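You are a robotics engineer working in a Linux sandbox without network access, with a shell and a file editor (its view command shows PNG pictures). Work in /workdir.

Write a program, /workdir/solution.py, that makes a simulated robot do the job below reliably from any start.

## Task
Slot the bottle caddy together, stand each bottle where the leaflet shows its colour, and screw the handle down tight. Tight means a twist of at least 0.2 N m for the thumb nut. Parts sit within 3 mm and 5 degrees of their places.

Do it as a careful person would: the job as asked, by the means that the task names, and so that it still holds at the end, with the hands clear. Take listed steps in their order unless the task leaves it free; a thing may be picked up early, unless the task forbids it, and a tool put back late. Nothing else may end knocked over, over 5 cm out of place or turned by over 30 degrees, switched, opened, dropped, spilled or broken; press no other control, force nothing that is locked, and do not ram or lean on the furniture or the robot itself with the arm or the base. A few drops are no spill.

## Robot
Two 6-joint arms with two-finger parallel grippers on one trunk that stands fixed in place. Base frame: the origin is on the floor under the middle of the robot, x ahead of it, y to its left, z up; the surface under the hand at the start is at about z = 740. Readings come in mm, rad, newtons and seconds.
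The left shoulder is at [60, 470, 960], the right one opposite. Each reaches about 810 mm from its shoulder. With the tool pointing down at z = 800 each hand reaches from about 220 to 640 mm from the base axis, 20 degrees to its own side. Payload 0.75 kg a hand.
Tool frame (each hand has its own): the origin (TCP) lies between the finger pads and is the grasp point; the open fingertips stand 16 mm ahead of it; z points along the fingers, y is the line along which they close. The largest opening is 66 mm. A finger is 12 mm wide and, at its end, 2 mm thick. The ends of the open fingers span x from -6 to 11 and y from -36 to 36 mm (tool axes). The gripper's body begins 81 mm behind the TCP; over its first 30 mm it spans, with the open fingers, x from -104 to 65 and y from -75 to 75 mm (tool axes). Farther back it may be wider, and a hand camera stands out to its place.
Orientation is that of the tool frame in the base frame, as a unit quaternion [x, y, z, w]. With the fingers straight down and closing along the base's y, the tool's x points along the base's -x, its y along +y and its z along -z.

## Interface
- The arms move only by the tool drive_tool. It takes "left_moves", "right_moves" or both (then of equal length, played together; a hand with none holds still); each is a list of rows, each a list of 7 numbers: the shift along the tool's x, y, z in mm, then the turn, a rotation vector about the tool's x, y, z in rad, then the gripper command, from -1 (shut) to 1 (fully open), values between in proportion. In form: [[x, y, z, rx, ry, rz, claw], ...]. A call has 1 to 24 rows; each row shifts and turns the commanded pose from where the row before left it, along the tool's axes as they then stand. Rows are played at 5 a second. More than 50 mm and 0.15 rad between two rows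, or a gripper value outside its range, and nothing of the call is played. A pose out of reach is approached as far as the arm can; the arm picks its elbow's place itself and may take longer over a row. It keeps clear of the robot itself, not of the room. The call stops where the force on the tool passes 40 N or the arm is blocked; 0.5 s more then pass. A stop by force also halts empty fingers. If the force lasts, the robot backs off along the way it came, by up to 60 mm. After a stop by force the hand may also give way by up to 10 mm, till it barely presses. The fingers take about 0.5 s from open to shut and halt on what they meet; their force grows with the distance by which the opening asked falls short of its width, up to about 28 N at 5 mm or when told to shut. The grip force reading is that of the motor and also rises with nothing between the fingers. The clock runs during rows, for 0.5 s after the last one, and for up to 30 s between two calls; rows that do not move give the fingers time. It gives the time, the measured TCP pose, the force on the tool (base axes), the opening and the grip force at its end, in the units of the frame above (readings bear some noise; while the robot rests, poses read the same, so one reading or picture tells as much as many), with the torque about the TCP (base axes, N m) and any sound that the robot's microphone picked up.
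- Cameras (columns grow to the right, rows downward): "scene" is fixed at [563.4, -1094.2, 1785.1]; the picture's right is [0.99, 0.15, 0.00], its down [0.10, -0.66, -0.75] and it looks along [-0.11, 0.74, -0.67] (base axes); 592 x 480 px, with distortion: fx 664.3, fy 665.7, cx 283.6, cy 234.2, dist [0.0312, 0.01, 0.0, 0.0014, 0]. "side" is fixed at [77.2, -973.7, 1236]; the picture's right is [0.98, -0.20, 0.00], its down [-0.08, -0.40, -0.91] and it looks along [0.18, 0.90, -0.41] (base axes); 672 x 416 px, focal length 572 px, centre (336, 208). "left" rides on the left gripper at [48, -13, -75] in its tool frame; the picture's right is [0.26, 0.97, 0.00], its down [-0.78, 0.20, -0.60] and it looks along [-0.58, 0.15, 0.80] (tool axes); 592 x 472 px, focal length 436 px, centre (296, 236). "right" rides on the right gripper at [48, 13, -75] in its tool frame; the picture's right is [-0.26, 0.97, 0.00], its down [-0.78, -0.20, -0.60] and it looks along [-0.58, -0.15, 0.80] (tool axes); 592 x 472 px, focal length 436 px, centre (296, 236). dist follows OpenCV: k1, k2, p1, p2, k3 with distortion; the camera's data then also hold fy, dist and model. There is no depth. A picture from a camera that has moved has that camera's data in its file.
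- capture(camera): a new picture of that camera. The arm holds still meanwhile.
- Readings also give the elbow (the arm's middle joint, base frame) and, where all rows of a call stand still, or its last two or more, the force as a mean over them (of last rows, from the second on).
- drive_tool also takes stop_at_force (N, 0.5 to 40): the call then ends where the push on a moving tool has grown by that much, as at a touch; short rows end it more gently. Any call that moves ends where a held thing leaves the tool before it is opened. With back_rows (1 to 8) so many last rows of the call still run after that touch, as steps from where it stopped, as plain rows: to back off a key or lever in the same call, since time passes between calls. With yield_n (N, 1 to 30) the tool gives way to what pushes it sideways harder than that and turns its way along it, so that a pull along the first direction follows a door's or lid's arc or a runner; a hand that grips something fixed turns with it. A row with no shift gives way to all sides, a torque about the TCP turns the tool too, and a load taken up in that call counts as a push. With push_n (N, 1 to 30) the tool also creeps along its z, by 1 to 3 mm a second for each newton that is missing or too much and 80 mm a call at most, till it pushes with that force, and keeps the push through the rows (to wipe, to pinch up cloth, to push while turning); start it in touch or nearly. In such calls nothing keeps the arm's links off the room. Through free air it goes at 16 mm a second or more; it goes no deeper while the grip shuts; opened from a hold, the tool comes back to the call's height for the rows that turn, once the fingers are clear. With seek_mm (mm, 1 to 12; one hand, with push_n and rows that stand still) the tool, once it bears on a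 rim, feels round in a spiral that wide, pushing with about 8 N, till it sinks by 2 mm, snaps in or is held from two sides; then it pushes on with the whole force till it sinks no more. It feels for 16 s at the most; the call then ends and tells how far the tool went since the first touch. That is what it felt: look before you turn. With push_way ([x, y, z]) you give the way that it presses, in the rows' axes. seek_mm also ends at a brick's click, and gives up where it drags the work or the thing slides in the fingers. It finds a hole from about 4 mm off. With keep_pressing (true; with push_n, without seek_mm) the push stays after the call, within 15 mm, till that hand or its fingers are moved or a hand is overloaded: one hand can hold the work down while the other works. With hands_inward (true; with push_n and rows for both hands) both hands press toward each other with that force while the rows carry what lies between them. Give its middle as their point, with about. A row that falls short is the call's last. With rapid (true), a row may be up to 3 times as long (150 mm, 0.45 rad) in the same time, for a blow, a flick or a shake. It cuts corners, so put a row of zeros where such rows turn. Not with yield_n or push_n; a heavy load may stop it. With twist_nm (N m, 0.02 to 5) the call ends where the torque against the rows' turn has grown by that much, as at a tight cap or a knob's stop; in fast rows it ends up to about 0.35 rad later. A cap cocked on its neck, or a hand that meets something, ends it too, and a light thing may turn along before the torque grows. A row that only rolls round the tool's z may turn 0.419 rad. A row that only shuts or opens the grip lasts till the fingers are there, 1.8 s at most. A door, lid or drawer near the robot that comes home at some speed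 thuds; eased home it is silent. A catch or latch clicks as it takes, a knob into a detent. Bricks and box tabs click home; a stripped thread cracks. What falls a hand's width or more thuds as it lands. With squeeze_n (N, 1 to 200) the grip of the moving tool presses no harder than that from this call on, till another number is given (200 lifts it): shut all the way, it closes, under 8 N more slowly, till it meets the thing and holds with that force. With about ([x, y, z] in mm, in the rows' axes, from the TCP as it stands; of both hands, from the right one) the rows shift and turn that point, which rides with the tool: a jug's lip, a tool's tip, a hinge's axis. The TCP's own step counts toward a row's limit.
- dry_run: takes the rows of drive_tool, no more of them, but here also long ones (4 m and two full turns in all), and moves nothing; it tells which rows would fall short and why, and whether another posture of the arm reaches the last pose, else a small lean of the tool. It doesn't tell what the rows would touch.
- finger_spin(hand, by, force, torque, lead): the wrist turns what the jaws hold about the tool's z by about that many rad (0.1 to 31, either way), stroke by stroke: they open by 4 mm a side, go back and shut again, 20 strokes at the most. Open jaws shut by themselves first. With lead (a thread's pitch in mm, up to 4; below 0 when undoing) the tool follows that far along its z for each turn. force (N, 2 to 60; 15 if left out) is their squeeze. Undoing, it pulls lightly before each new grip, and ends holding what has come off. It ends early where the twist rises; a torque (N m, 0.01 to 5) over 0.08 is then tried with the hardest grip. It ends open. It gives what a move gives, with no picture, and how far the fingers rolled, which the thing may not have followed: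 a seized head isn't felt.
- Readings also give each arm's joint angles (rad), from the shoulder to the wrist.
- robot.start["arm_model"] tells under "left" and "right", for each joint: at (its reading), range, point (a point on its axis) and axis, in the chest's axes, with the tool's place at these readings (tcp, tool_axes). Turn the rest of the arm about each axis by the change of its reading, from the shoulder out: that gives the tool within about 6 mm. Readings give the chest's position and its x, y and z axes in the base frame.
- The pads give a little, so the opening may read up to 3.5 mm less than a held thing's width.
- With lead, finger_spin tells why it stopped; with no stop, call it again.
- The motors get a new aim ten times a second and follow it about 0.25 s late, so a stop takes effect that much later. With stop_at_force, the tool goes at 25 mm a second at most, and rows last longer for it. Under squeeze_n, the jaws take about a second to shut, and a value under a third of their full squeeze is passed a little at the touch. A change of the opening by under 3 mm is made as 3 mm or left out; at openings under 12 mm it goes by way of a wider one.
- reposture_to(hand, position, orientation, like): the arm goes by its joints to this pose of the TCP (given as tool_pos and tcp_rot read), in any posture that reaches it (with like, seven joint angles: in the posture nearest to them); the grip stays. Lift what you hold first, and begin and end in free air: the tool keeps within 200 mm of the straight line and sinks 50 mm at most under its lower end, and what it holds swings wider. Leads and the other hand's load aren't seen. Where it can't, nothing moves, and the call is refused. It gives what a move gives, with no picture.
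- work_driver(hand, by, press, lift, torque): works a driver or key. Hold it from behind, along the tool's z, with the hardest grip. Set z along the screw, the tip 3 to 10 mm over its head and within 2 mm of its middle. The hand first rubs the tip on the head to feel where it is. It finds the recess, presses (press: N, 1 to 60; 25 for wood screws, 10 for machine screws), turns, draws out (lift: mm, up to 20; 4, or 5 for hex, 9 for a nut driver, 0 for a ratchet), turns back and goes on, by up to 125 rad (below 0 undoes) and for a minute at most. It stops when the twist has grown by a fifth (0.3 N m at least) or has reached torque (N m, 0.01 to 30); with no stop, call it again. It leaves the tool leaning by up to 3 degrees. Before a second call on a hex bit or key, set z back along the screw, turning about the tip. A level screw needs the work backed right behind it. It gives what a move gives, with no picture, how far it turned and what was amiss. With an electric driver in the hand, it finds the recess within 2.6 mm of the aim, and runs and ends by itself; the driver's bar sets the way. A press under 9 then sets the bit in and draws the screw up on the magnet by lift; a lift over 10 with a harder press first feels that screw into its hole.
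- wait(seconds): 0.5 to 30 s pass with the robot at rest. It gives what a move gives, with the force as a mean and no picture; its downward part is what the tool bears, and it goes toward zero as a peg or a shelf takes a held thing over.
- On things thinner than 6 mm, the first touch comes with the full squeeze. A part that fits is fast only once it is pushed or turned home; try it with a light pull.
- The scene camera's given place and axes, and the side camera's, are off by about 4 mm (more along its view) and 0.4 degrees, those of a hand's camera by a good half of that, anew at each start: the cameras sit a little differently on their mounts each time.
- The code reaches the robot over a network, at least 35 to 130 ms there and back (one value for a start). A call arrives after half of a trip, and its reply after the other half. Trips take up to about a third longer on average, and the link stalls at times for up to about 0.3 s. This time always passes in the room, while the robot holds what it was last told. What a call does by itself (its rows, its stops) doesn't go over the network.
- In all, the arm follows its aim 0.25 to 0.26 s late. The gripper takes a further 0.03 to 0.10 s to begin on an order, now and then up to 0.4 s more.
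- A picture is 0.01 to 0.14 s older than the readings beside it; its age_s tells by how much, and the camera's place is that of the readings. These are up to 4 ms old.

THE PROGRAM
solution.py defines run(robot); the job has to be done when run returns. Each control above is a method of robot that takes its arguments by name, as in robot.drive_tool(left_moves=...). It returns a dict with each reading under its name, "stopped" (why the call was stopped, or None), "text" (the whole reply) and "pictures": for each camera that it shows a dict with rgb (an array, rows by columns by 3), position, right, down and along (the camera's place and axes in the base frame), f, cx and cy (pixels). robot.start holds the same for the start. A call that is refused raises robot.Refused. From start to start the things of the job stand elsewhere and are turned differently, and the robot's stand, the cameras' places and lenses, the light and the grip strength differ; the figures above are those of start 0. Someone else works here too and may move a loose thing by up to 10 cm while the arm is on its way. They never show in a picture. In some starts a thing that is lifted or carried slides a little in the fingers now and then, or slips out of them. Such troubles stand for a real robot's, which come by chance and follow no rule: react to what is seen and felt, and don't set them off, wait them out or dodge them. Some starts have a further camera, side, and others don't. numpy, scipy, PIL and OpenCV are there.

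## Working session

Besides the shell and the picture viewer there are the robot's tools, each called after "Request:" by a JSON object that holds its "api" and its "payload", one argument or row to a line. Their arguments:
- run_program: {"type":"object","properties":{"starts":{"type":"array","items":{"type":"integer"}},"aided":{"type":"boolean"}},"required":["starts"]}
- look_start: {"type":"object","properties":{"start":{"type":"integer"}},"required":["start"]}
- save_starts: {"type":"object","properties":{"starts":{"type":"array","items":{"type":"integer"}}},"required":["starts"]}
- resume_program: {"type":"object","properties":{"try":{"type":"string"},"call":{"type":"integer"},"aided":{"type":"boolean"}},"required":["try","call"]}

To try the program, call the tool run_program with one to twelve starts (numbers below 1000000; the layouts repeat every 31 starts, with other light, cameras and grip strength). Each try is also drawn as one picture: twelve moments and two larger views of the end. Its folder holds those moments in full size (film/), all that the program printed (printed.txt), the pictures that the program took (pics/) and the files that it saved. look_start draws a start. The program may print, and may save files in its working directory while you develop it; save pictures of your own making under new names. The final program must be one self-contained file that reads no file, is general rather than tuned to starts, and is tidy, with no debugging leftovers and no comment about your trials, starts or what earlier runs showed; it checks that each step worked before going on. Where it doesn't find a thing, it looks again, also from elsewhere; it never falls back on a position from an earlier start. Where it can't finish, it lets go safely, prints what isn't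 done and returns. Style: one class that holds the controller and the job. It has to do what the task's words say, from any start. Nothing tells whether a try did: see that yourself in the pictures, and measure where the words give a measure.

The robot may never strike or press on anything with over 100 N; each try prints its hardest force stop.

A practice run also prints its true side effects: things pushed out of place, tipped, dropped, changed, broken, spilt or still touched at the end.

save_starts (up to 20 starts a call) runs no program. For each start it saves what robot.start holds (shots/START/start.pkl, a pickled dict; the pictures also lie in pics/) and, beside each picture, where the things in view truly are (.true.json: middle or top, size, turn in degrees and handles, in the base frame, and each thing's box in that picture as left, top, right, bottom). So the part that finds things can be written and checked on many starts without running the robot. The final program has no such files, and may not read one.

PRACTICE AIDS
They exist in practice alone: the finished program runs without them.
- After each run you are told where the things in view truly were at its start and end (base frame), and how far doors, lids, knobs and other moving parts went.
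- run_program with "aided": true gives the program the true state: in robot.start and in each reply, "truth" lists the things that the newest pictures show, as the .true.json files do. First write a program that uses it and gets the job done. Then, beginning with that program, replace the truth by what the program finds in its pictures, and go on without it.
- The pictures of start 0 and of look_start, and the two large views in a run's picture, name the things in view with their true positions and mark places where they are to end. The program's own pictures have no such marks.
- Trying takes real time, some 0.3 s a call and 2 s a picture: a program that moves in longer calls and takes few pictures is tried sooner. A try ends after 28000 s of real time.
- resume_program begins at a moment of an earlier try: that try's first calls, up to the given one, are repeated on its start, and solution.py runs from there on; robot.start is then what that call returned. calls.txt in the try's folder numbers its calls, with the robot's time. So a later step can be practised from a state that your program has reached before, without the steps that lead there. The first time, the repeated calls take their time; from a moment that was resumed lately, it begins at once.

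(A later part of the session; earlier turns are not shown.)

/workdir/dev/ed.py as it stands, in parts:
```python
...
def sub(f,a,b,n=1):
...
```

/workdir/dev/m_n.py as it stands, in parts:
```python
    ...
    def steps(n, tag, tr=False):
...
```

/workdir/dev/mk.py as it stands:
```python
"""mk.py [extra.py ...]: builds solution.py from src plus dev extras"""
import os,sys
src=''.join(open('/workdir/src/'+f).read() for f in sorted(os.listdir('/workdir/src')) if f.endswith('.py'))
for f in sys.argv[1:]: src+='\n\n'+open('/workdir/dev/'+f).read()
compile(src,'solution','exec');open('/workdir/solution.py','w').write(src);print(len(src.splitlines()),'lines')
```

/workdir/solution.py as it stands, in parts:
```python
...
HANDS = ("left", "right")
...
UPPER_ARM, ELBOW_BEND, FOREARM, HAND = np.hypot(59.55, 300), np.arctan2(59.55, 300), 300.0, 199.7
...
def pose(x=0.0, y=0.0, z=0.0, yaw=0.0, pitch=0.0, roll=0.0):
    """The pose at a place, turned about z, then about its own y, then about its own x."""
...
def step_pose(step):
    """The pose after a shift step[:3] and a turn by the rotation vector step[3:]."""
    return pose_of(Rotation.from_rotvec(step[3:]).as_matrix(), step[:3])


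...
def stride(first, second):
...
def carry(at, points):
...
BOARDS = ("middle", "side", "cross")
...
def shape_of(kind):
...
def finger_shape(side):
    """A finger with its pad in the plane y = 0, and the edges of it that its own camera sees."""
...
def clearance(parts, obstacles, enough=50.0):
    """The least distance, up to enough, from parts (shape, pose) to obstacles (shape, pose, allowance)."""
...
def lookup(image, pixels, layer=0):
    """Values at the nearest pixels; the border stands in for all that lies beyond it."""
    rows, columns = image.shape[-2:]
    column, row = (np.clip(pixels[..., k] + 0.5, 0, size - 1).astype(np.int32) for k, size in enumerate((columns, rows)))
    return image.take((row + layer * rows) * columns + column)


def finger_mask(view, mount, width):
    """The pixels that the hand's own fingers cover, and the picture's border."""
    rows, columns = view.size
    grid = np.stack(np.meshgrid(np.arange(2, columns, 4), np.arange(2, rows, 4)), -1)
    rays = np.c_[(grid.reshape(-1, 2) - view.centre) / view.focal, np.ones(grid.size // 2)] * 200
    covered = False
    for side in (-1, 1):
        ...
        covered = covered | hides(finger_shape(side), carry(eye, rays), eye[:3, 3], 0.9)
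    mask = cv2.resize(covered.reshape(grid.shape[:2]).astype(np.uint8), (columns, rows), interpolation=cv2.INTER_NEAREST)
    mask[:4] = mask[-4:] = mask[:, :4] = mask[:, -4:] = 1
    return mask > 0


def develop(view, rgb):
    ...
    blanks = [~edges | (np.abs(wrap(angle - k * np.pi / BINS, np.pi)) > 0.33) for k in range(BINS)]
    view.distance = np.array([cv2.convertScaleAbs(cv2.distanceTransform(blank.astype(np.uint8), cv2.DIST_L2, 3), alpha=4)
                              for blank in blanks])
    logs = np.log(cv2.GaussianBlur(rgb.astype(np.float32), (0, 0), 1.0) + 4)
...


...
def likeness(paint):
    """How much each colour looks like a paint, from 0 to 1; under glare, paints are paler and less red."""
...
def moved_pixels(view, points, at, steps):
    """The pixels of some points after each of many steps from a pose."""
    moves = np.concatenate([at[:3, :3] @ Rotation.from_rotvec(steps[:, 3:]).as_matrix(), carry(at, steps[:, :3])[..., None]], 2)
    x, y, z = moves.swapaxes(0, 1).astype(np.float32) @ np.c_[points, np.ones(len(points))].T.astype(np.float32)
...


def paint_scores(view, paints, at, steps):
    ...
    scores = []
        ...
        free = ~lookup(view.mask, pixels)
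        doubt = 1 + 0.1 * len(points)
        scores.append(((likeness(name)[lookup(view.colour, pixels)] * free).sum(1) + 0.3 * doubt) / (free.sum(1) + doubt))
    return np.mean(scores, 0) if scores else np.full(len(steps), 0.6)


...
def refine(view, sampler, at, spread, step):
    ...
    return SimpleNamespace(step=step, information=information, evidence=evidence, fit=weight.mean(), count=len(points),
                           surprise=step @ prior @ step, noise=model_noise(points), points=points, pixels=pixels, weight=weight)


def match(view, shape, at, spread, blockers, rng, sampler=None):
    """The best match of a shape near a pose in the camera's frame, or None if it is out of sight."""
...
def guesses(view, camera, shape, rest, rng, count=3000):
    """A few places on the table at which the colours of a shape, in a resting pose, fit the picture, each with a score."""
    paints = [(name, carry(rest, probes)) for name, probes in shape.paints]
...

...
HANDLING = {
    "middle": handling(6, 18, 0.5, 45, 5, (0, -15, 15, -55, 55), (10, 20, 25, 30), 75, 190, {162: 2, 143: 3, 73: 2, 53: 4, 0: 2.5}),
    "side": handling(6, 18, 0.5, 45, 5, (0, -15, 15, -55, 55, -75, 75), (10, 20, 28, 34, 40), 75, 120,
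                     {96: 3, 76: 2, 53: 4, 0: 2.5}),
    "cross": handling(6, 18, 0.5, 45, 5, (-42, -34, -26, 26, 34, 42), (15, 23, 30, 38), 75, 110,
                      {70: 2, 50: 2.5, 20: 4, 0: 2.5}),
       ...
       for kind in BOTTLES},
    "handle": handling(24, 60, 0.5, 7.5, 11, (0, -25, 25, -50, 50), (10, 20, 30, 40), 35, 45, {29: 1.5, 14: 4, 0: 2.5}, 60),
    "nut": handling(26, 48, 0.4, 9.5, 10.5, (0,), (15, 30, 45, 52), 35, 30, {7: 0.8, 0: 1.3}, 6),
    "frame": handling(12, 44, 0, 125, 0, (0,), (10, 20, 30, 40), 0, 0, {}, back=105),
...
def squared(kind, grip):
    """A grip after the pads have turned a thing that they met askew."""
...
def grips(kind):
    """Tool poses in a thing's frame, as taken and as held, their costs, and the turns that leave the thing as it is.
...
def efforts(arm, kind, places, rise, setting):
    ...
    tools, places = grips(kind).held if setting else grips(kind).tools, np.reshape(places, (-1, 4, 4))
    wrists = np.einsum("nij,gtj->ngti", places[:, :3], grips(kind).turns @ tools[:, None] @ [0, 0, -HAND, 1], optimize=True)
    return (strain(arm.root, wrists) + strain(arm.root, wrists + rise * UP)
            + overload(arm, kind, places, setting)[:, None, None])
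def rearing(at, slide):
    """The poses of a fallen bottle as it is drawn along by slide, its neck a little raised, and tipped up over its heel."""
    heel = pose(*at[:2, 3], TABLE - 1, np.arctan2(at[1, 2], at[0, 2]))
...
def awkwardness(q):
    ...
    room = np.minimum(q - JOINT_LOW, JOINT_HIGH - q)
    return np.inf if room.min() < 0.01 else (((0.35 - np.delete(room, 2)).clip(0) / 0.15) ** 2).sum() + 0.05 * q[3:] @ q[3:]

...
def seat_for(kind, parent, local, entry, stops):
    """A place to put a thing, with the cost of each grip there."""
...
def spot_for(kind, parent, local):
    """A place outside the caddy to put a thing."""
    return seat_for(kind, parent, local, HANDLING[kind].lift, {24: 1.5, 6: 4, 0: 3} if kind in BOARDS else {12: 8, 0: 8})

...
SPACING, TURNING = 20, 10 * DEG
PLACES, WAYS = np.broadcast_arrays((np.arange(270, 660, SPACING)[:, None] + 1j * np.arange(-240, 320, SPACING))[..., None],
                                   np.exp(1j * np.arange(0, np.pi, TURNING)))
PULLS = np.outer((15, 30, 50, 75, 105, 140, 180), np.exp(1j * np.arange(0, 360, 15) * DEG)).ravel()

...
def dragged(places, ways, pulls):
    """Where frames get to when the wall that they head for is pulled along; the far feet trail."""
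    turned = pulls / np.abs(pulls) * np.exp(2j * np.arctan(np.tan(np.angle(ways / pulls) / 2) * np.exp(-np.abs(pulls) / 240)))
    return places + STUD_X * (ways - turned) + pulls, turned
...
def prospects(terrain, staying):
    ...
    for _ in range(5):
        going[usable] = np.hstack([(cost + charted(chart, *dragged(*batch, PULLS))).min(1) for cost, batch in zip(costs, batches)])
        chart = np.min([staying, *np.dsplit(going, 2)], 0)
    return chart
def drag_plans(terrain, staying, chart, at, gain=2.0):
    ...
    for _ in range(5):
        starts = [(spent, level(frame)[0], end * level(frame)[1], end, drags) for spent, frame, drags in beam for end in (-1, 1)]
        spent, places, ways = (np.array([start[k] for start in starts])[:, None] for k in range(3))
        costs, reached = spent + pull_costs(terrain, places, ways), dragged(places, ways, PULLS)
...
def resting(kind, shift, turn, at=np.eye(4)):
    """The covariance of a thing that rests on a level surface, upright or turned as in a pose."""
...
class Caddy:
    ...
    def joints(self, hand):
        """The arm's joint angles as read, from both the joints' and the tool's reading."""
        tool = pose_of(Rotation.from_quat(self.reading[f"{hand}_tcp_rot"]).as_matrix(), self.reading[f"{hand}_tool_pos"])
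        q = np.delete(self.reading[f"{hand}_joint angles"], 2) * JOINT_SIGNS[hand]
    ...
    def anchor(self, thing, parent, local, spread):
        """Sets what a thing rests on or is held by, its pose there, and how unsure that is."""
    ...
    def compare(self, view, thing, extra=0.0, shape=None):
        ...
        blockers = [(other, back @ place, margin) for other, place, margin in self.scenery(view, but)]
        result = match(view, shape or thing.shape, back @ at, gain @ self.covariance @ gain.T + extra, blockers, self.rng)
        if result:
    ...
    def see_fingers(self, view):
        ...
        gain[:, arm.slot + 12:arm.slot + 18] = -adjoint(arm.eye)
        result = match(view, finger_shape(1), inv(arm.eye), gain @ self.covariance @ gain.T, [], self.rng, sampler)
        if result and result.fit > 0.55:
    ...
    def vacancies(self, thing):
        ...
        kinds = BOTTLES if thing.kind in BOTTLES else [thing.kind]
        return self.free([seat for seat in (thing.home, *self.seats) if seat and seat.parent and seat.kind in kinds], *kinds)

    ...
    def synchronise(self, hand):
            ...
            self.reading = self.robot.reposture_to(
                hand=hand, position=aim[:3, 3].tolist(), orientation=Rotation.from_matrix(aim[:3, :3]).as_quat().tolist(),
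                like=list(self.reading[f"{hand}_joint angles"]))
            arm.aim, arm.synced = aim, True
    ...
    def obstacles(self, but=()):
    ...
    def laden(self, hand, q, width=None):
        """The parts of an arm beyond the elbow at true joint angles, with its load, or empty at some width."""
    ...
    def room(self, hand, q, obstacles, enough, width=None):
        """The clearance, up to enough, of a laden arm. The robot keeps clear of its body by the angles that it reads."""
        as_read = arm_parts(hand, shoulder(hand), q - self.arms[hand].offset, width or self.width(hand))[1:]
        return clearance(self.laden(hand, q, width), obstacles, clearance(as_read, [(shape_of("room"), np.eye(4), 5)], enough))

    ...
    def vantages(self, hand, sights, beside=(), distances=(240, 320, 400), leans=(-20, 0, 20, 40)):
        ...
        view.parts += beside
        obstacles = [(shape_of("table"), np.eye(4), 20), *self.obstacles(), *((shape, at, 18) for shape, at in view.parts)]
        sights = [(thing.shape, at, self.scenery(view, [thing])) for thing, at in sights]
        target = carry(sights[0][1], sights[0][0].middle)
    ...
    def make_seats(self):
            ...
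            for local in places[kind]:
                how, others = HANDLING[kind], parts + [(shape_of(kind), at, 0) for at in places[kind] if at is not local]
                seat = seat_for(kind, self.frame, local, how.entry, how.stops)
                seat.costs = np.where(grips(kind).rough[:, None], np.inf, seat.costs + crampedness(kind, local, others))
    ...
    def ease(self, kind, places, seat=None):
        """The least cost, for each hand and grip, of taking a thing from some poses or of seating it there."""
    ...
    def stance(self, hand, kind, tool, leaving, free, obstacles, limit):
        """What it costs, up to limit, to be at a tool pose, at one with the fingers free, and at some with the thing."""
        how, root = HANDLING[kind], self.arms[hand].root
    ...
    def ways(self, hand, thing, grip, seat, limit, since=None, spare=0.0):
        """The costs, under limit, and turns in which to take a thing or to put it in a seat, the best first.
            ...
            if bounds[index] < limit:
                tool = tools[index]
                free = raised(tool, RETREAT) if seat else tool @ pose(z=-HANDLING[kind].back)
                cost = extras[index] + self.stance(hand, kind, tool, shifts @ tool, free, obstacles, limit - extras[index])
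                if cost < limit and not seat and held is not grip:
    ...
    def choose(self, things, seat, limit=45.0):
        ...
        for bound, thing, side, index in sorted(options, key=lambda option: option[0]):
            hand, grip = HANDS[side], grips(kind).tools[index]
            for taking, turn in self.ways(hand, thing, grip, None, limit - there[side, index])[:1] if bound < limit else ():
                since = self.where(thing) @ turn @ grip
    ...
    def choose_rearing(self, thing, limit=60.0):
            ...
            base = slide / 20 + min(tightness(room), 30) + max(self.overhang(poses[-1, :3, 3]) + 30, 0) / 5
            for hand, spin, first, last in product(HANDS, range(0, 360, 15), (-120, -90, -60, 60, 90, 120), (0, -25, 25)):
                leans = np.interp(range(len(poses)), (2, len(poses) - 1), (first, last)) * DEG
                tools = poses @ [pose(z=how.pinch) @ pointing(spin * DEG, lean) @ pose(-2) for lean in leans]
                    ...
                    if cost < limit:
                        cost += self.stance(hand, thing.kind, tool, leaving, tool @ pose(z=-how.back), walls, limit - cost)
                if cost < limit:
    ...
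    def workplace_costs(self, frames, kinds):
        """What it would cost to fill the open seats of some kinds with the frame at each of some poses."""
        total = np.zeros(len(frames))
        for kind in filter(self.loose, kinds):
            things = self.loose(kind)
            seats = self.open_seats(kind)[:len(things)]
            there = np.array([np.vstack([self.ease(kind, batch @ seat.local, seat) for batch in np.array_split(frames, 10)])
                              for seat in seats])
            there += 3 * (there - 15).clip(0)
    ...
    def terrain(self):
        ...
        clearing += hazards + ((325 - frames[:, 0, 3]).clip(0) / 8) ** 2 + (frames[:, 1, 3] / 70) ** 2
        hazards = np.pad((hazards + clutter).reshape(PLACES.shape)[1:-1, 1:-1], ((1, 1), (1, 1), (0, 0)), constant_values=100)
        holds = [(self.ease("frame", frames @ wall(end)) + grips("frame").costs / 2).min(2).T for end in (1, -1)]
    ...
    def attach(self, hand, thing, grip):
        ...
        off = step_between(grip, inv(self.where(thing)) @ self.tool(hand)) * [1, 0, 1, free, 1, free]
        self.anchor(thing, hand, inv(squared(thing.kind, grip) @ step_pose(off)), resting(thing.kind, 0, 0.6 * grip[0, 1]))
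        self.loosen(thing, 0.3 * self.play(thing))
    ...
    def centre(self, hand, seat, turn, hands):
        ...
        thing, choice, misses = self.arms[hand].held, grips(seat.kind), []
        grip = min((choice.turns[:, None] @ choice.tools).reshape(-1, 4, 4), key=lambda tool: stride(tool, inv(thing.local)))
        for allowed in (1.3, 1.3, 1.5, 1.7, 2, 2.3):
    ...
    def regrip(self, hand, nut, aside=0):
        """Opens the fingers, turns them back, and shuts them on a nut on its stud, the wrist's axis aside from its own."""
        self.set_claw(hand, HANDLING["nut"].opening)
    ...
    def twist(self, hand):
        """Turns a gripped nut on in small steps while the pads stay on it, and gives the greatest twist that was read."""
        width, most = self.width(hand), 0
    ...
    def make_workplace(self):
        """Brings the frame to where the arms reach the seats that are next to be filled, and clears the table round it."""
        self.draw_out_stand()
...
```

```bash
cd /workdir/dev; cat ed.py; cp /workdir/solution.py /tmp/before.py; cat > /tmp/e.py <<'EOF'
from ed import *
sub(C,"""    column, row = (np.clip(pixels[..., k] + 0.5, 0, size - 1).astype(np.int32) for k, size in enumerate((columns, rows)))""",
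"""    column, row = (np.clip(pixels[..., k] + 0.5, 0, size - 1).astype(np.int32)
                   for k, size in enumerate((columns, rows)))""")
sub(C,"""(columns, rows), interpolation=cv2.INTER_NEAREST)""","""(columns, rows),
                      interpolation=cv2.INTER_NEAREST)""")
sub(C,"""    view.distance = np.array([cv2.convertScaleAbs(cv2.distanceTransform(blank.astype(np.uint8), cv2.DIST_L2, 3), alpha=4)
                              for blank in blanks])""","""    gaps = [cv2.distanceTransform(blank.astype(np.uint8), cv2.DIST_L2, 3) for blank in blanks]
    view.distance = np.array([cv2.convertScaleAbs(gap, alpha=4) for gap in gaps])""")
sub(C,"""    moves = np.concatenate([at[:3, :3] @ Rotation.from_rotvec(steps[:, 3:]).as_matrix(), carry(at, steps[:, :3])[..., None]], 2)""",
"""    turns = at[:3, :3] @ Rotation.from_rotvec(steps[:, 3:]).as_matrix()
    moves = np.concatenate([turns, carry(at, steps[:, :3])[..., None]], 2)""")
sub(C,"""        doubt = 1 + 0.1 * len(points)
        scores.append(((likeness(name)[lookup(view.colour, pixels)] * free).sum(1) + 0.3 * doubt) / (free.sum(1) + doubt))""",
"""        alike, doubt = (likeness(name)[lookup(view.colour, pixels)] * free).sum(1), 1 + 0.1 * len(points)
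        scores.append((alike + 0.3 * doubt) / (free.sum(1) + doubt))""")
sub(C,""", points=points, pixels=pixels, weight=weight)""",""", points=points)""")
sub(C,'''"""A few places on the table at which the colours of a shape, in a resting pose, fit the picture, each with a score."""''',
'''"""A few places on the table at which the colours of a resting shape fit the picture, each with a score."""''')
sub(D,"""(10, 20, 25, 30), 75, 190, {162""","""(10, 20, 25, 30), 75, 190,
                       {162""")
sub(D,"""(10, 20, 30, 40), 35, 45, {29""","""(10, 20, 30, 40), 35, 45,
                       {29""")
sub(D,"""    wrists = np.einsum("nij,gtj->ngti", places[:, :3], grips(kind).turns @ tools[:, None] @ [0, 0, -HAND, 1], optimize=True)""",
"""    wrists = np.einsum("nij,gtj->ngti", places[:, :3], grips(kind).turns @ tools[:, None] @ [0, 0, -HAND, 1],
                       optimize=True)""")
sub(D,'''"""The poses of a fallen bottle as it is drawn along by slide, its neck a little raised, and tipped up over its heel."""''',
'''"""The poses of a fallen bottle as it is drawn along by slide, its neck raised, and tipped up over its heel."""''')
sub(D,"""    return np.inf if room.min() < 0.01 else (((0.35 - np.delete(room, 2)).clip(0) / 0.15) ** 2).sum() + 0.05 * q[3:] @ q[3:]""",
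"""    if room.min() < 0.01:
        return np.inf
    return (((0.35 - np.delete(room, 2)).clip(0) / 0.15) ** 2).sum() + 0.05 * q[3:] @ q[3:]""")
sub(D,"""    return seat_for(kind, parent, local, HANDLING[kind].lift, {24: 1.5, 6: 4, 0: 3} if kind in BOARDS else {12: 8, 0: 8})""",
"""    stops = {24: 1.5, 6: 4, 0: 3} if kind in BOARDS else {12: 8, 0: 8}
    return seat_for(kind, parent, local, HANDLING[kind].lift, stops)""")
sub(D,"""PLACES, WAYS = np.broadcast_arrays((np.arange(270, 660, SPACING)[:, None] + 1j * np.arange(-240, 320, SPACING))[..., None],
                                   np.exp(1j * np.arange(0, np.pi, TURNING)))""",
"""PLACES, WAYS = np.broadcast_arrays(
    (np.arange(270, 660, SPACING)[:, None] + 1j * np.arange(-240, 320, SPACING))[..., None],
    np.exp(1j * np.arange(0, np.pi, TURNING)))""")
sub(D,"""    turned = pulls / np.abs(pulls) * np.exp(2j * np.arctan(np.tan(np.angle(ways / pulls) / 2) * np.exp(-np.abs(pulls) / 240)))""",
"""    askew = 2 * np.arctan(np.tan(np.angle(ways / pulls) / 2) * np.exp(-np.abs(pulls) / 240))
    turned = pulls / np.abs(pulls) * np.exp(1j * askew)""")
sub(D,"""PULLS))).min(1) for cost, batch in zip(costs, batches)])""","""PULLS))).min(1)
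                                   for cost, batch in zip(costs, batches)])""")
sub(D,"""end, drags) for spent, frame, drags in beam for end in (-1, 1)]""","""end, drags)
                  for spent, frame, drags in beam for end in (-1, 1)]""")
sub(D,""".as_matrix(), self.reading[f"{hand}_tool_pos"])""",""".as_matrix(),
                       self.reading[f"{hand}_tool_pos"])""")
sub(E,"""        result = match(view, finger_shape(1), inv(arm.eye), gain @ self.covariance @ gain.T, [], self.rng, sampler)""",
"""        spread = gain @ self.covariance @ gain.T
        result = match(view, finger_shape(1), inv(arm.eye), spread, [], self.rng, sampler)""")
sub(E,"""        return self.free([seat for seat in (thing.home, *self.seats) if seat and seat.parent and seat.kind in kinds], *kinds)""",
"""        seats = [seat for seat in (thing.home, *self.seats) if seat and seat.parent and seat.kind in kinds]
        return self.free(seats, *kinds)""")
sub(F,"""                hand=hand, position=aim[:3, 3].tolist(), orientation=Rotation.from_matrix(aim[:3, :3]).as_quat().tolist(),
                like=list(self.reading[f"{hand}_joint angles"]))""",
"""                hand=hand, position=aim[:3, 3].tolist(), like=list(self.reading[f"{hand}_joint angles"]),
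                orientation=Rotation.from_matrix(aim[:3, :3]).as_quat().tolist())""")
sub(F,'''"""The clearance, up to enough, of a laden arm. The robot keeps clear of its body by the angles that it reads."""''',
'''"""The clearance, up to enough, of a laden arm. The robot keeps clear of its body by the angles as read."""''')
sub(F,"""        return clearance(self.laden(hand, q, width), obstacles, clearance(as_read, [(shape_of("room"), np.eye(4), 5)], enough))""",
"""        from_body = clearance(as_read, [(shape_of("room"), np.eye(4), 5)], enough)
        return clearance(self.laden(hand, q, width), obstacles, from_body)""")
sub(F,"""        obstacles = [(shape_of("table"), np.eye(4), 20), *self.obstacles(), *((shape, at, 18) for shape, at in view.parts)]""",
"""        obstacles = [(shape_of("table"), np.eye(4), 20), *self.obstacles(),
                     *((shape, at, 18) for shape, at in view.parts)]""")
sub(G,"""                how, others = HANDLING[kind], parts + [(shape_of(kind), at, 0) for at in places[kind] if at is not local]
                seat = seat_for(kind, self.frame, local, how.entry, how.stops)""",
"""                others = parts + [(shape_of(kind), at, 0) for at in places[kind] if at is not local]
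                seat = seat_for(kind, self.frame, local, HANDLING[kind].entry, HANDLING[kind].stops)""")
sub(G,'''"""What it costs, up to limit, to be at a tool pose, at one with the fingers free, and at some with the thing."""''',
'''"""The cost, up to limit, of a tool pose, of one with the fingers free, and of some with the thing held."""''')
sub(G,"""                cost = extras[index] + self.stance(hand, kind, tool, shifts @ tool, free, obstacles, limit - extras[index])""",
"""                cost = extra + self.stance(hand, kind, tool, shifts @ tool, free, obstacles, limit - extra)""")
sub(G,"""                tool = tools[index]
                free = raised""","""                tool, extra = tools[index], extras[index]
                free = raised""")
sub(G,"""            hand, grip = HANDS[side], grips(kind).tools[index]
            for taking, turn in self.ways(hand, thing, grip, None, limit - there[side, index])[:1] if bound < limit else ():""",
"""            if bound >= limit:
                break
            hand, grip = HANDS[side], grips(kind).tools[index]
            for taking, turn in self.ways(hand, thing, grip, None, limit - there[side, index])[:1]:""")
sub(G,"""            for hand, spin, first, last in product(HANDS, range(0, 360, 15), (-120, -90, -60, 60, 90, 120), (0, -25, 25)):""",
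"""            for hand, spin, first, last in product(HANDS, range(0, 360, 15), (-120, -90, -60, 60, 90, 120),
                                                   (0, -25, 25)):""")
sub(G,"""                        cost += self.stance(hand, thing.kind, tool, leaving, tool @ pose(z=-how.back), walls, limit - cost)""",
"""                        free = tool @ pose(z=-how.back)
                        cost += self.stance(hand, thing.kind, tool, leaving, free, walls, limit - cost)""")
sub(G,"""            there = np.array([np.vstack([self.ease(kind, batch @ seat.local, seat) for batch in np.array_split(frames, 10)])
                              for seat in seats])""",
"""            there = np.array([np.vstack([self.ease(kind, batch @ seat.local, seat) for batch in batches])
                              for seat in seats])""")
sub(G,"""        total = np.zeros(len(frames))
""","""        total, batches = np.zeros(len(frames)), np.array_split(frames, 10)
""")
sub(G,"""        hazards = np.pad((hazards + clutter).reshape(PLACES.shape)[1:-1, 1:-1], ((1, 1), (1, 1), (0, 0)), constant_values=100)""",
"""        hazards = (hazards + clutter).reshape(PLACES.shape)
        hazards[[0, -1]] = hazards[:, [0, -1]] = 100""")
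sub(H,"""        self.anchor(thing, hand, inv(squared(thing.kind, grip) @ step_pose(off)), resting(thing.kind, 0, 0.6 * grip[0, 1]))""",
"""        local = inv(squared(thing.kind, grip) @ step_pose(off))
        self.anchor(thing, hand, local, resting(thing.kind, 0, 0.6 * grip[0, 1]))""")
sub(H,"""        grip = min((choice.turns[:, None] @ choice.tools).reshape(-1, 4, 4), key=lambda tool: stride(tool, inv(thing.local)))""",
"""        tools = (choice.turns[:, None] @ choice.tools).reshape(-1, 4, 4)
        grip = min(tools, key=lambda tool: stride(tool, inv(thing.local)))""")
sub(H,'''"""Opens the fingers, turns them back, and shuts them on a nut on its stud, the wrist's axis aside from its own."""''',
'''"""Opens the fingers, turns them back, and shuts them on a nut on its stud, off its axis by aside."""''')
sub(H,'''"""Turns a gripped nut on in small steps while the pads stay on it, and gives the greatest twist that was read."""''',
'''"""Turns a gripped nut on in small steps while the pads stay on it, and gives the greatest twist read."""''')
sub(H,'''"""Brings the frame to where the arms reach the seats that are next to be filled, and clears the table round it."""''',
'''"""Brings the frame to where the arms reach the next seats to be filled, and clears the table round it."""''')
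EOF
./py /tmp/e.py; cd ..; python dev/mk.py; python /tmp/unused.py | tail -n +13
```

```text
import os
os.chdir('/workdir')
A,B,C,D,E,F,G,H=sorted('src/'+f for f in os.listdir('src') if f.endswith('.py'))
def sub(f,a,b,n=1):
    s=open(f).read();assert a in s,(f,a);open(f,'w').write(s.replace(a,b,n))
def between(f,a,b,new):
    s=open(f).read();i=s.index(a);j=s.index(b,i) if b else len(s);open(f,'w').write(s[:i]+new+s[j:])
2237 lines
unused func run
unused func __init__
attrs never read set()
Counter({115: 35, 120: 8})
1126 122 result = match(view, shape or thing.shape, back @ at, gain @ self.cova
```

```bash
cd /workdir/dev; cat > /tmp/e.py <<'EOF'
from ed import *
sub(E,"""        result = match(view, shape or thing.shape, back @ at, gain @ self.covariance @ gain.T + extra, blockers, self.rng)""",
"""        spread = gain @ self.covariance @ gain.T + extra
        result = match(view, shape or thing.shape, back @ at, spread, blockers, self.rng)""")
EOF
./py /tmp/e.py; cd ..; python dev/mk.py; cd dev; timeout 500 ./py stress.py "range(1,12,2)" 2>&1 | tail -12; cd ..; python dev/mk.py; tail -5 solution.py; du -sh runs; df -h /workdir | tail -1
```

```text
2238 lines
1 1 38s P P P P DL(398,104,114) DR(358,-42,87) !Mhan(636,426) P !Mnut(405,-102) ok
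3 3 41s !slack-0.06 P P P P P P P DL(424,102,74) DL(365,-1,95) !Mcid(637,377) !Mcid(654,465) P ok
5 5 29s P P DR(451,-101,58) DL(369,-117,90) DR(369,-42,90) P DL(396,-40,78) DL(353,-163,92) !Mnut(481,-415) ok
7 7 37s P P P DL(411,-64,118) DR(331,19,96) DR(334,-56,94) P !Mnut(370,482) ok
9 9 25s P P DR(536,-86,176) DR(429,-20,158) DR(441,-38,164) DR(430,-21,171) DR(454,-109,141) DR(427,-139,123) !Mnut(330,-404) ok
11 11 35s P P P P DR(489,3,1) DL(409,78,156) DR(439,-21,130) DR(361,-33,97) P ok
2238 lines
        print(f"Not in place: {', '.join(left)}." if left else "The caddy is assembled, filled and screwed tight.")


def run(robot):
    Caddy(robot).work()
14G	runs
/dev/vda        252G   16G   66G  20% /
```

Request:
{"api": "run_program", "payload": {
  "starts": [300,301,302,303,304,305,306,313]
}}

```text
start 300: the program ran to its end; ended at 1630 s after 978 calls; force stops 0; side effects: none; picture: runs/041_start300/film.png
truly, at the start (base frame, mm): caddy frame middle [501.0, 1.0, 834.0], turned -164.0 degrees; side board middle [334.0, 264.0, 779.0], turned -112.0 degrees; side board middle [370.0, 250.0, 779.0], turned -112.0 degrees; middle board middle [405.0, 236.0, 779.0], turned -112.0 degrees; cross board middle [440.0, 221.0, 779.0], turned -112.0 degrees; cross board middle [475.0, 207.0, 779.0], turned -112.0 degrees; bitter stubby bottle middle [362.0, -429.0, 812.0], turned 69.0 degrees; bitter stubby bottle middle [577.0, -442.0, 812.0], turned 89.0 degrees; cider stubby bottle middle [588.0, -318.0, 812.0], turned 123.0 degrees; cider stubby bottle middle [457.0, -299.0, 812.0], turned -71.0 degrees; ginger stubby bottle middle [308.0, 3.0, 812.0], turned -1.0 degrees; ginger stubby bottle middle [320.0, -328.0, 812.0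], turned -117.0 degrees; handle bar middle [544.0, 268.0, 747.0], turned -88.0 degrees; thumb nut middle [344.0, -221.0, 747.0], turned 59.0 degrees; thumb nut middle [257.0, 185.0, 747.0], turned 54.0 degrees; board stand middle [405.0, 236.0, 751.0], turned -112.0 degrees
truly, at the end (base frame, mm): caddy frame middle [328.0, -12.0, 834.0], turned -88.0 degrees; side board middle [260.0, -15.0, 783.0], turned -88.0 degrees; side board middle [396.0, -11.0, 783.0], turned -88.0 degrees; middle board middle [328.0, -13.0, 783.0], turned -88.0 degrees; cross board middle [329.0, -47.0, 783.0], turned 2.0 degrees; cross board middle [327.0, 21.0, 783.0], turned 2.0 degrees; bitter stubby bottle middle [365.0, -79.0, 824.0], turned 130.0 degrees; bitter stubby bottle middle [292.0, 56.0, 824.0], turned -180.0 degrees; cider stubby bottle middle [362.0, -11.0, 824.0], turned 170.0 degrees; cider stubby bottle middle [294.0, -13.0, 824.0], turned -55.0 degrees; ginger stubby bottle middle [297.0, -82.0, 824.0], turned -27.0 degrees; ginger stubby bottle middle [359.0, 58.0, 824.0], turned -101.0 degrees; handle bar middle [328.0, -13.0, 912.0], turned -88.0 degrees; thumb nut middle [332.0, -123.0, 927.0], turned 86.0 degrees; thumb nut middle [324.0, 99.0, 927.0], turned -64.0 degrees; board stand middle [404.0, 236.0, 751.0], turned -112.0 degrees
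The caddy is assembled, filled and screwed tight.

start 301: the program ran to its end; ended at 1284 s after 814 calls; force stops 0; side effects: none; picture: runs/041_start301/film.png
truly, at the start (base frame, mm): caddy frame middle [471.0, 131.0, 834.0], turned 112.0 degrees; side board middle [273.0, 401.0, 779.0], turned -76.0 degrees; side board middle [310.0, 410.0, 779.0], turned -76.0 degrees; middle board middle [346.0, 420.0, 779.0], turned -76.0 degrees; cross board middle [383.0, 429.0, 779.0], turned -76.0 degrees; cross board middle [420.0, 438.0, 779.0], turned -76.0 degrees; bitter stubby bottle middle [478.0, -274.0, 812.0], turned 163.0 degrees; bitter stubby bottle middle [729.0, -220.0, 812.0], turned -30.0 degrees; cider stubby bottle middle [615.0, -402.0, 812.0], turned 114.0 degrees; cider stubby bottle middle [599.0, -195.0, 812.0], turned 71.0 degrees; ginger stubby bottle middle [502.0, -57.0, 812.0], turned 145.0 degrees; ginger stubby bottle middle [604.0, -72.0, 812.0], turned 73.0 degrees; handle bar middle [534.0, 439.0, 747.0], turned 76.0 degrees; thumb nut middle [677.0, 320.0, 747.0], turned 98.0 degrees; board stand middle [346.0, 420.0, 751.0], turned -76.0 degrees; leaflet middle [790.0, 428.0, 873.0], turned -75.0 degrees
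truly, at the end (base frame, mm): caddy frame middle [417.0, -68.0, 834.0], turned 104.0 degrees; side board middle [351.0, -85.0, 783.0], turned -76.0 degrees; side board middle [483.0, -52.0, 783.0], turned -76.0 degrees; middle board middle [417.0, -68.0, 783.0], turned -76.0 degrees; cross board middle [409.0, -36.0, 783.0], turned 14.0 degrees; cross board middle [425.0, -101.0, 783.0], turned -166.0 degrees; bitter stubby bottle middle [467.0, -125.0, 824.0], turned 102.0 degrees; bitter stubby bottle middle [367.0, -9.0, 824.0], turned 44.0 degrees; cider stubby bottle middle [450.0, -59.0, 824.0], turned 160.0 degrees; cider stubby bottle middle [383.0, -76.0, 824.0], turned 86.0 degrees; ginger stubby bottle middle [434.0, 6.0, 824.0], turned -154.0 degrees; ginger stubby bottle middle [399.0, -142.0, 824.0], turned 44.0 degrees; handle bar middle [416.0, -69.0, 912.0], turned 104.0 degrees; thumb nut middle [390.0, 40.0, 927.0], turned 20.0 degrees; thumb nut middle [444.0, -176.0, 927.0], turned -8.0 degrees; board stand middle [344.0, 419.0, 751.0], turned -76.0 degrees
The caddy is assembled, filled and screwed tight.

start 302: the program ran to its end; ended at 1942 s after 1178 calls; force stops 0; side effects: none; picture: runs/041_start302/film.png
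truly, at the start (base frame, mm): caddy frame middle [597.0, -43.0, 834.0], turned 12.0 degrees; side board middle [343.0, 158.0, 779.0], turned -75.0 degrees; side board middle [380.0, 168.0, 779.0], turned -75.0 degrees; middle board middle [417.0, 178.0, 779.0], turned -75.0 degrees; cross board middle [453.0, 188.0, 779.0], turned -75.0 degrees; cross board middle [490.0, 198.0, 779.0], turned -75.0 degrees; bitter stubby bottle middle [464.0, -306.0, 812.0], turned 142.0 degrees; bitter stubby bottle middle [694.0, -224.0, 812.0], turned -142.0 degrees; cider stubby bottle middle [564.0, -212.0, 812.0], turned 172.0 degrees; cider stubby bottle middle [663.0, -465.0, 812.0], turned -95.0 degrees; ginger stubby bottle middle [405.0, -144.0, 812.0], turned 168.0 degrees; ginger stubby bottle middle [439.0, -508.0, 812.0], turned -74.0 degrees; handle bar middle [558.0, 312.0, 747.0], turned 90.0 degrees; thumb nut middle [358.0, 11.0, 747.0], turned -129.0 degrees; thumb nut middle [559.0, 128.0, 747.0], turned 157.0 degrees; board stand middle [417.0, 178.0, 751.0], turned -75.0 degrees
truly, at the end (base frame, mm): caddy frame middle [377.0, -61.0, 834.0], turned 101.0 degrees; side board middle [310.0, -75.0, 783.0], turned -79.0 degrees; side board middle [444.0, -48.0, 783.0], turned -79.0 degrees; middle board middle [377.0, -61.0, 783.0], turned -79.0 degrees; cross board middle [384.0, -94.0, 783.0], turned 11.0 degrees; cross board middle [371.0, -28.0, 783.0], turned 12.0 degrees; bitter stubby bottle middle [424.0, -121.0, 824.0], turned -161.0 degrees; bitter stubby bottle middle [331.0, 0.0, 824.0], turned -56.0 degrees; cider stubby bottle middle [411.0, -53.0, 824.0], turned -140.0 degrees; cider stubby bottle middle [344.0, -67.0, 824.0], turned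 -73.0 degrees; ginger stubby bottle middle [357.0, -135.0, 824.0], turned 106.0 degrees; ginger stubby bottle middle [397.0, 13.0, 824.0], turned -32.0 degrees; handle bar middle [378.0, -62.0, 912.0], turned 101.0 degrees; thumb nut middle [399.0, -170.0, 927.0], turned 54.0 degrees; thumb nut middle [356.0, 47.0, 927.0], turned 67.0 degrees
Trouble: the ginger slipped out of the right hand
The caddy is assembled, filled and screwed tight.

start 303: the program ran to its end; ended at 1474 s after 978 calls; force stops 0; side effects: none; picture: runs/041_start303/film.png
truly, at the start (base frame, mm): caddy frame middle [529.0, 130.0, 834.0], turned 4.0 degrees; side board middle [345.0, 358.0, 779.0], turned -86.0 degrees; side board middle [383.0, 361.0, 779.0], turned -86.0 degrees; middle board middle [421.0, 364.0, 779.0], turned -86.0 degrees; cross board middle [459.0, 367.0, 779.0], turned -86.0 degrees; cross board middle [496.0, 369.0, 779.0], turned -86.0 degrees; bitter stubby bottle middle [521.0, -281.0, 812.0], turned -143.0 degrees; bitter stubby bottle middle [410.0, -253.0, 812.0], turned 2.0 degrees; cider stubby bottle middle [318.0, -330.0, 812.0], turned -25.0 degrees; cider stubby bottle middle [422.0, -67.0, 812.0], turned -144.0 degrees; ginger stubby bottle middle [327.0, -145.0, 812.0], turned 83.0 degrees; ginger stubby bottle middle [313.0, -24.0, 812.0], turned 164.0 degrees; handle bar middle [555.0, 470.0, 747.0], turned -89.0 degrees; thumb nut middle [303.0, 178.0, 747.0], turned -120.0 degrees; thumb nut middle [516.0, -174.0, 747.0], turned -12.0 degrees; board stand middle [421.0, 364.0, 751.0], turned -86.0 degrees
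truly, at the end (base frame, mm): caddy frame middle [327.0, -68.0, 834.0], turned 86.0 degrees; side board middle [259.0, -63.0, 783.0], turned 86.0 degrees; side board middle [395.0, -73.0, 783.0], turned 86.0 degrees; middle board middle [327.0, -68.0, 783.0], turned 86.0 degrees; cross board middle [324.0, -102.0, 783.0], turned -4.0 degrees; cross board middle [330.0, -35.0, 783.0], turned -4.0 degrees; bitter stubby bottle middle [356.0, -139.0, 824.0], turned -72.0 degrees; bitter stubby bottle middle [298.0, 2.0, 824.0], turned 86.0 degrees; cider stubby bottle middle [294.0, -65.0, 824.0], turned -15.0 degrees; cider stubby bottle middle [363.0, -70.0, 824.0], turned -105.0 degrees; ginger stubby bottle middle [288.0, -133.0, 824.0], turned 30.0 degrees; ginger stubby bottle middle [367.0, -2.0, 824.0], turned 177.0 degrees; handle bar middle [328.0, -69.0, 912.0], turned -94.0 degrees; thumb nut middle [336.0, 42.0, 927.0], turned -9.0 degrees; thumb nut middle [318.0, -179.0, 927.0], turned 62.0 degrees; board stand middle [420.0, 364.0, 751.0], turned -86.0 degrees
The caddy is assembled, filled and screwed tight.

start 304: the program ran to its end; ended at 1614 s after 1074 calls; force stops 0; side effects: none; picture: runs/041_start304/film.png
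truly, at the start (base frame, mm): caddy frame middle [549.0, -40.0, 834.0], turned -5.0 degrees; side board middle [233.0, 356.0, 779.0], turned -86.0 degrees; side board middle [270.0, 359.0, 779.0], turned -86.0 degrees; middle board middle [308.0, 362.0, 779.0], turned -86.0 degrees; cross board middle [346.0, 364.0, 779.0], turned -86.0 degrees; cross board middle [384.0, 367.0, 779.0], turned -86.0 degrees; bitter stubby bottle middle [339.0, -63.0, 812.0], turned -141.0 degrees; bitter stubby bottle middle [604.0, -211.0, 812.0], turned 41.0 degrees; cider stubby bottle middle [311.0, -260.0, 812.0], turned -80.0 degrees; cider stubby bottle middle [310.0, -174.0, 812.0], turned -154.0 degrees; ginger stubby bottle middle [270.0, 134.0, 812.0], turned 163.0 degrees; ginger stubby bottle middle [464.0, -334.0, 812.0], turned -27.0 degrees; handle bar middle [542.0, 318.0, 747.0], turned -124.0 degrees; thumb nut middle [568.0, 167.0, 747.0], turned -76.0 degrees; thumb nut middle [340.0, 85.0, 747.0], turned -9.0 degrees; board stand middle [308.0, 362.0, 751.0], turned -86.0 degrees
truly, at the end (base frame, mm): caddy frame middle [360.0, -62.0, 834.0], turned -66.0 degrees; side board middle [298.0, -91.0, 783.0], turned 115.0 degrees; side board middle [423.0, -34.0, 783.0], turned 114.0 degrees; middle board middle [360.0, -62.0, 783.0], turned -65.0 degrees; cross board middle [346.0, -31.0, 783.0], turned -155.0 degrees; cross board middle [374.0, -94.0, 783.0], turned -156.0 degrees; bitter stubby bottle middle [420.0, -110.0, 824.0], turned -42.0 degrees; bitter stubby bottle middle [301.0, -13.0, 824.0], turned 140.0 degrees; cider stubby bottle middle [329.0, -77.0, 824.0], turned -39.0 degrees; cider stubby bottle middle [392.0, -48.0, 824.0], turned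 -115.0 degrees; ginger stubby bottle middle [363.0, 13.0, 824.0], turned 142.0 degrees; ginger stubby bottle middle [357.0, -137.0, 824.0], turned -47.0 degrees; handle bar middle [361.0, -63.0, 912.0], turned 115.0 degrees; thumb nut middle [406.0, -163.0, 927.0], turned -148.0 degrees; thumb nut middle [314.0, 39.0, 927.0], turned -84.0 degrees; board stand middle [308.0, 361.0, 751.0], turned -86.0 degrees
Trouble: the middle has shifted too far in the fingers
The caddy is assembled, filled and screwed tight.

start 305: the program ran to its end; ended at 1307 s after 797 calls; force stops 0; side effects: none; picture: runs/041_start305/film.png
truly, at the start (base frame, mm): caddy frame middle [488.0, 70.0, 834.0], turned -16.0 degrees; side board middle [450.0, 305.0, 779.0], turned -94.0 degrees; side board middle [488.0, 302.0, 779.0], turned -94.0 degrees; middle board middle [526.0, 300.0, 779.0], turned -94.0 degrees; cross board middle [564.0, 298.0, 779.0], turned -94.0 degrees; cross board middle [602.0, 295.0, 779.0], turned -94.0 degrees; bitter stubby bottle middle [299.0, -364.0, 812.0], turned -110.0 degrees; bitter stubby bottle middle [525.0, -100.0, 812.0], turned 72.0 degrees; cider stubby bottle middle [588.0, -326.0, 812.0], turned 128.0 degrees; cider stubby bottle middle [312.0, -199.0, 812.0], turned 161.0 degrees; ginger stubby bottle middle [504.0, -410.0, 812.0], turned -105.0 degrees; ginger stubby bottle middle [464.0, -197.0, 812.0], turned 93.0 degrees; handle bar middle [684.0, 281.0, 747.0], turned 90.0 degrees; thumb nut middle [285.0, -116.0, 747.0], turned -11.0 degrees; thumb nut middle [380.0, -120.0, 747.0], turned 28.0 degrees; board stand middle [526.0, 300.0, 751.0], turned -94.0 degrees
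truly, at the end (base frame, mm): caddy frame middle [408.0, -161.0, 834.0], turned 121.0 degrees; side board middle [349.0, -196.0, 783.0], turned 121.0 degrees; side board middle [466.0, -126.0, 783.0], turned 121.0 degrees; middle board middle [408.0, -161.0, 783.0], turned 121.0 degrees; cross board middle [390.0, -131.0, 783.0], turned 31.0 degrees; cross board middle [425.0, -191.0, 783.0], turned 31.0 degrees; bitter stubby bottle middle [343.0, -120.0, 824.0], turned -3.0 degrees; bitter stubby bottle middle [472.0, -203.0, 824.0], turned -1.0 degrees; cider stubby bottle middle [438.0, -143.0, 824.0], turned 160.0 degrees; cider stubby bottle middle [379.0, -178.0, 824.0], turned 177.0 degrees; ginger stubby bottle middle [413.0, -237.0, 824.0], turned -133.0 degrees; ginger stubby bottle middle [401.0, -84.0, 824.0], turned 79.0 degrees; handle bar middle [408.0, -162.0, 912.0], turned 120.0 degrees; thumb nut middle [351.0, -66.0, 927.0], turned 45.0 degrees; thumb nut middle [465.0, -256.0, 927.0], turned -84.0 degrees
The caddy is assembled, filled and screwed tight.

start 306: the program ran to its end; ended at 1541 s after 948 calls; force stops 0; side effects: none; picture: runs/041_start306/film.png
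truly, at the start (base frame, mm): caddy frame middle [540.0, 119.0, 834.0], turned -15.0 degrees; side board middle [380.0, 400.0, 779.0], turned -104.0 degrees; side board middle [417.0, 391.0, 779.0], turned -104.0 degrees; middle board middle [453.0, 381.0, 779.0], turned -104.0 degrees; cross board middle [490.0, 372.0, 779.0], turned -104.0 degrees; cross board middle [527.0, 362.0, 779.0], turned -104.0 degrees; bitter stubby bottle middle [553.0, -117.0, 812.0], turned 101.0 degrees; bitter stubby bottle middle [423.0, -297.0, 812.0], turned 116.0 degrees; cider stubby bottle middle [654.0, -90.0, 812.0], turned 62.0 degrees; cider stubby bottle middle [541.0, -348.0, 812.0], turned 149.0 degrees; ginger stubby bottle middle [388.0, -44.0, 812.0], turned 172.0 degrees; ginger stubby bottle middle [500.0, -210.0, 812.0], turned -94.0 degrees; handle bar middle [688.0, 429.0, 747.0], turned 97.0 degrees; thumb nut middle [322.0, 215.0, 747.0], turned -26.0 degrees; thumb nut middle [301.0, 347.0, 747.0], turned -24.0 degrees; board stand middle [453.0, 381.0, 751.0], turned -104.0 degrees
truly, at the end (base frame, mm): caddy frame middle [339.0, -71.0, 834.0], turned 89.0 degrees; side board middle [407.0, -73.0, 783.0], turned 89.0 degrees; side board middle [271.0, -69.0, 783.0], turned 89.0 degrees; middle board middle [339.0, -71.0, 783.0], turned 89.0 degrees; cross board middle [338.0, -105.0, 783.0], turned -2.0 degrees; cross board middle [340.0, -38.0, 783.0], turned -2.0 degrees; bitter stubby bottle middle [307.0, -1.0, 824.0], turned 174.0 degrees; bitter stubby bottle middle [373.0, -140.0, 824.0], turned -168.0 degrees; cider stubby bottle middle [305.0, -70.0, 824.0], turned 91.0 degrees; cider stubby bottle middle [373.0, -71.0, 824.0], turned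 -164.0 degrees; ginger stubby bottle middle [302.0, -139.0, 824.0], turned -69.0 degrees; ginger stubby bottle middle [374.0, -3.0, 824.0], turned -38.0 degrees; handle bar middle [339.0, -72.0, 912.0], turned 88.0 degrees; thumb nut middle [342.0, 40.0, 927.0], turned -120.0 degrees; thumb nut middle [336.0, -182.0, 927.0], turned 7.0 degrees; board stand middle [456.0, 380.0, 751.0], turned -105.0 degrees
Trouble: the middle slipped out of the left hand
Trouble: the ginger slipped out of the right hand
The caddy is assembled, filled and screwed tight.

start 313: the program ran to its end; ended at 811 s after 428 calls; force stops 0; side effects: none; picture: runs/041_start313/film.png
truly, at the start (base frame, mm): caddy frame middle [485.0, 244.0, 834.0], turned 103.0 degrees; side board middle [246.0, 462.0, 779.0], turned -77.0 degrees; side board middle [283.0, 471.0, 779.0], turned -77.0 degrees; middle board middle [320.0, 480.0, 779.0], turned -77.0 degrees; cross board middle [357.0, 489.0, 779.0], turned -77.0 degrees; cross board middle [394.0, 497.0, 779.0], turned -77.0 degrees; bitter stubby bottle middle [570.0, -296.0, 812.0], turned -128.0 degrees; bitter stubby bottle middle [389.0, -74.0, 812.0], turned -106.0 degrees; cider stubby bottle middle [465.0, -192.0, 812.0], turned -141.0 degrees; cider stubby bottle middle [301.0, 205.0, 812.0], turned 164.0 degrees; ginger stubby bottle middle [338.0, 117.0, 812.0], turned -139.0 degrees; ginger stubby bottle middle [539.0, -3.0, 812.0], turned 98.0 degrees; handle bar middle [468.0, 580.0, 747.0], turned -62.0 degrees; thumb nut middle [590.0, 112.0, 747.0], turned -98.0 degrees; thumb nut middle [317.0, -66.0, 747.0], turned -162.0 degrees; board stand middle [320.0, 480.0, 751.0], turned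 -77.0 degrees
truly, at the end (base frame, mm): caddy frame middle [357.0, 34.0, 834.0], turned 99.0 degrees; side board middle [246.0, 462.0, 779.0], turned -77.0 degrees; side board middle [283.0, 471.0, 779.0], turned -77.0 degrees; middle board middle [477.0, 264.0, 743.0], turned -85.0 degrees; cross board middle [357.0, 489.0, 779.0], turned -77.0 degrees; cross board middle [394.0, 497.0, 779.0], turned -77.0 degrees; bitter stubby bottle middle [570.0, -296.0, 812.0], turned -128.0 degrees; bitter stubby bottle middle [421.0, -319.0, 812.0], turned -121.0 degrees; cider stubby bottle middle [657.0, -359.0, 812.0], turned -141.0 degrees; cider stubby bottle middle [276.0, 281.0, 812.0], turned 149.0 degrees; ginger stubby bottle middle [521.0, -400.0, 812.0], turned 131.0 degrees; ginger stubby bottle middle [576.0, -176.0, 812.0], turned 98.0 degrees; handle bar middle [468.0, 580.0, 747.0], turned -62.0 degrees; thumb nut middle [590.0, 112.0, 747.0], turned -98.0 degrees; thumb nut middle [420.0, -419.0, 747.0], turned 76.0 degrees; board stand middle [320.0, 480.0, 751.0], turned -77.0 degrees
Trouble: the left arm can't bring the cider to its place
Trouble: the middle slipped out of the left hand
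Trouble: can't find the middle
Trouble: can't find the middle
Trouble: can't find the middle
Not in place: middle, side, side, cross, cross, cider, cider, bitter, bitter, ginger, ginger, handle, nut, nut.
```

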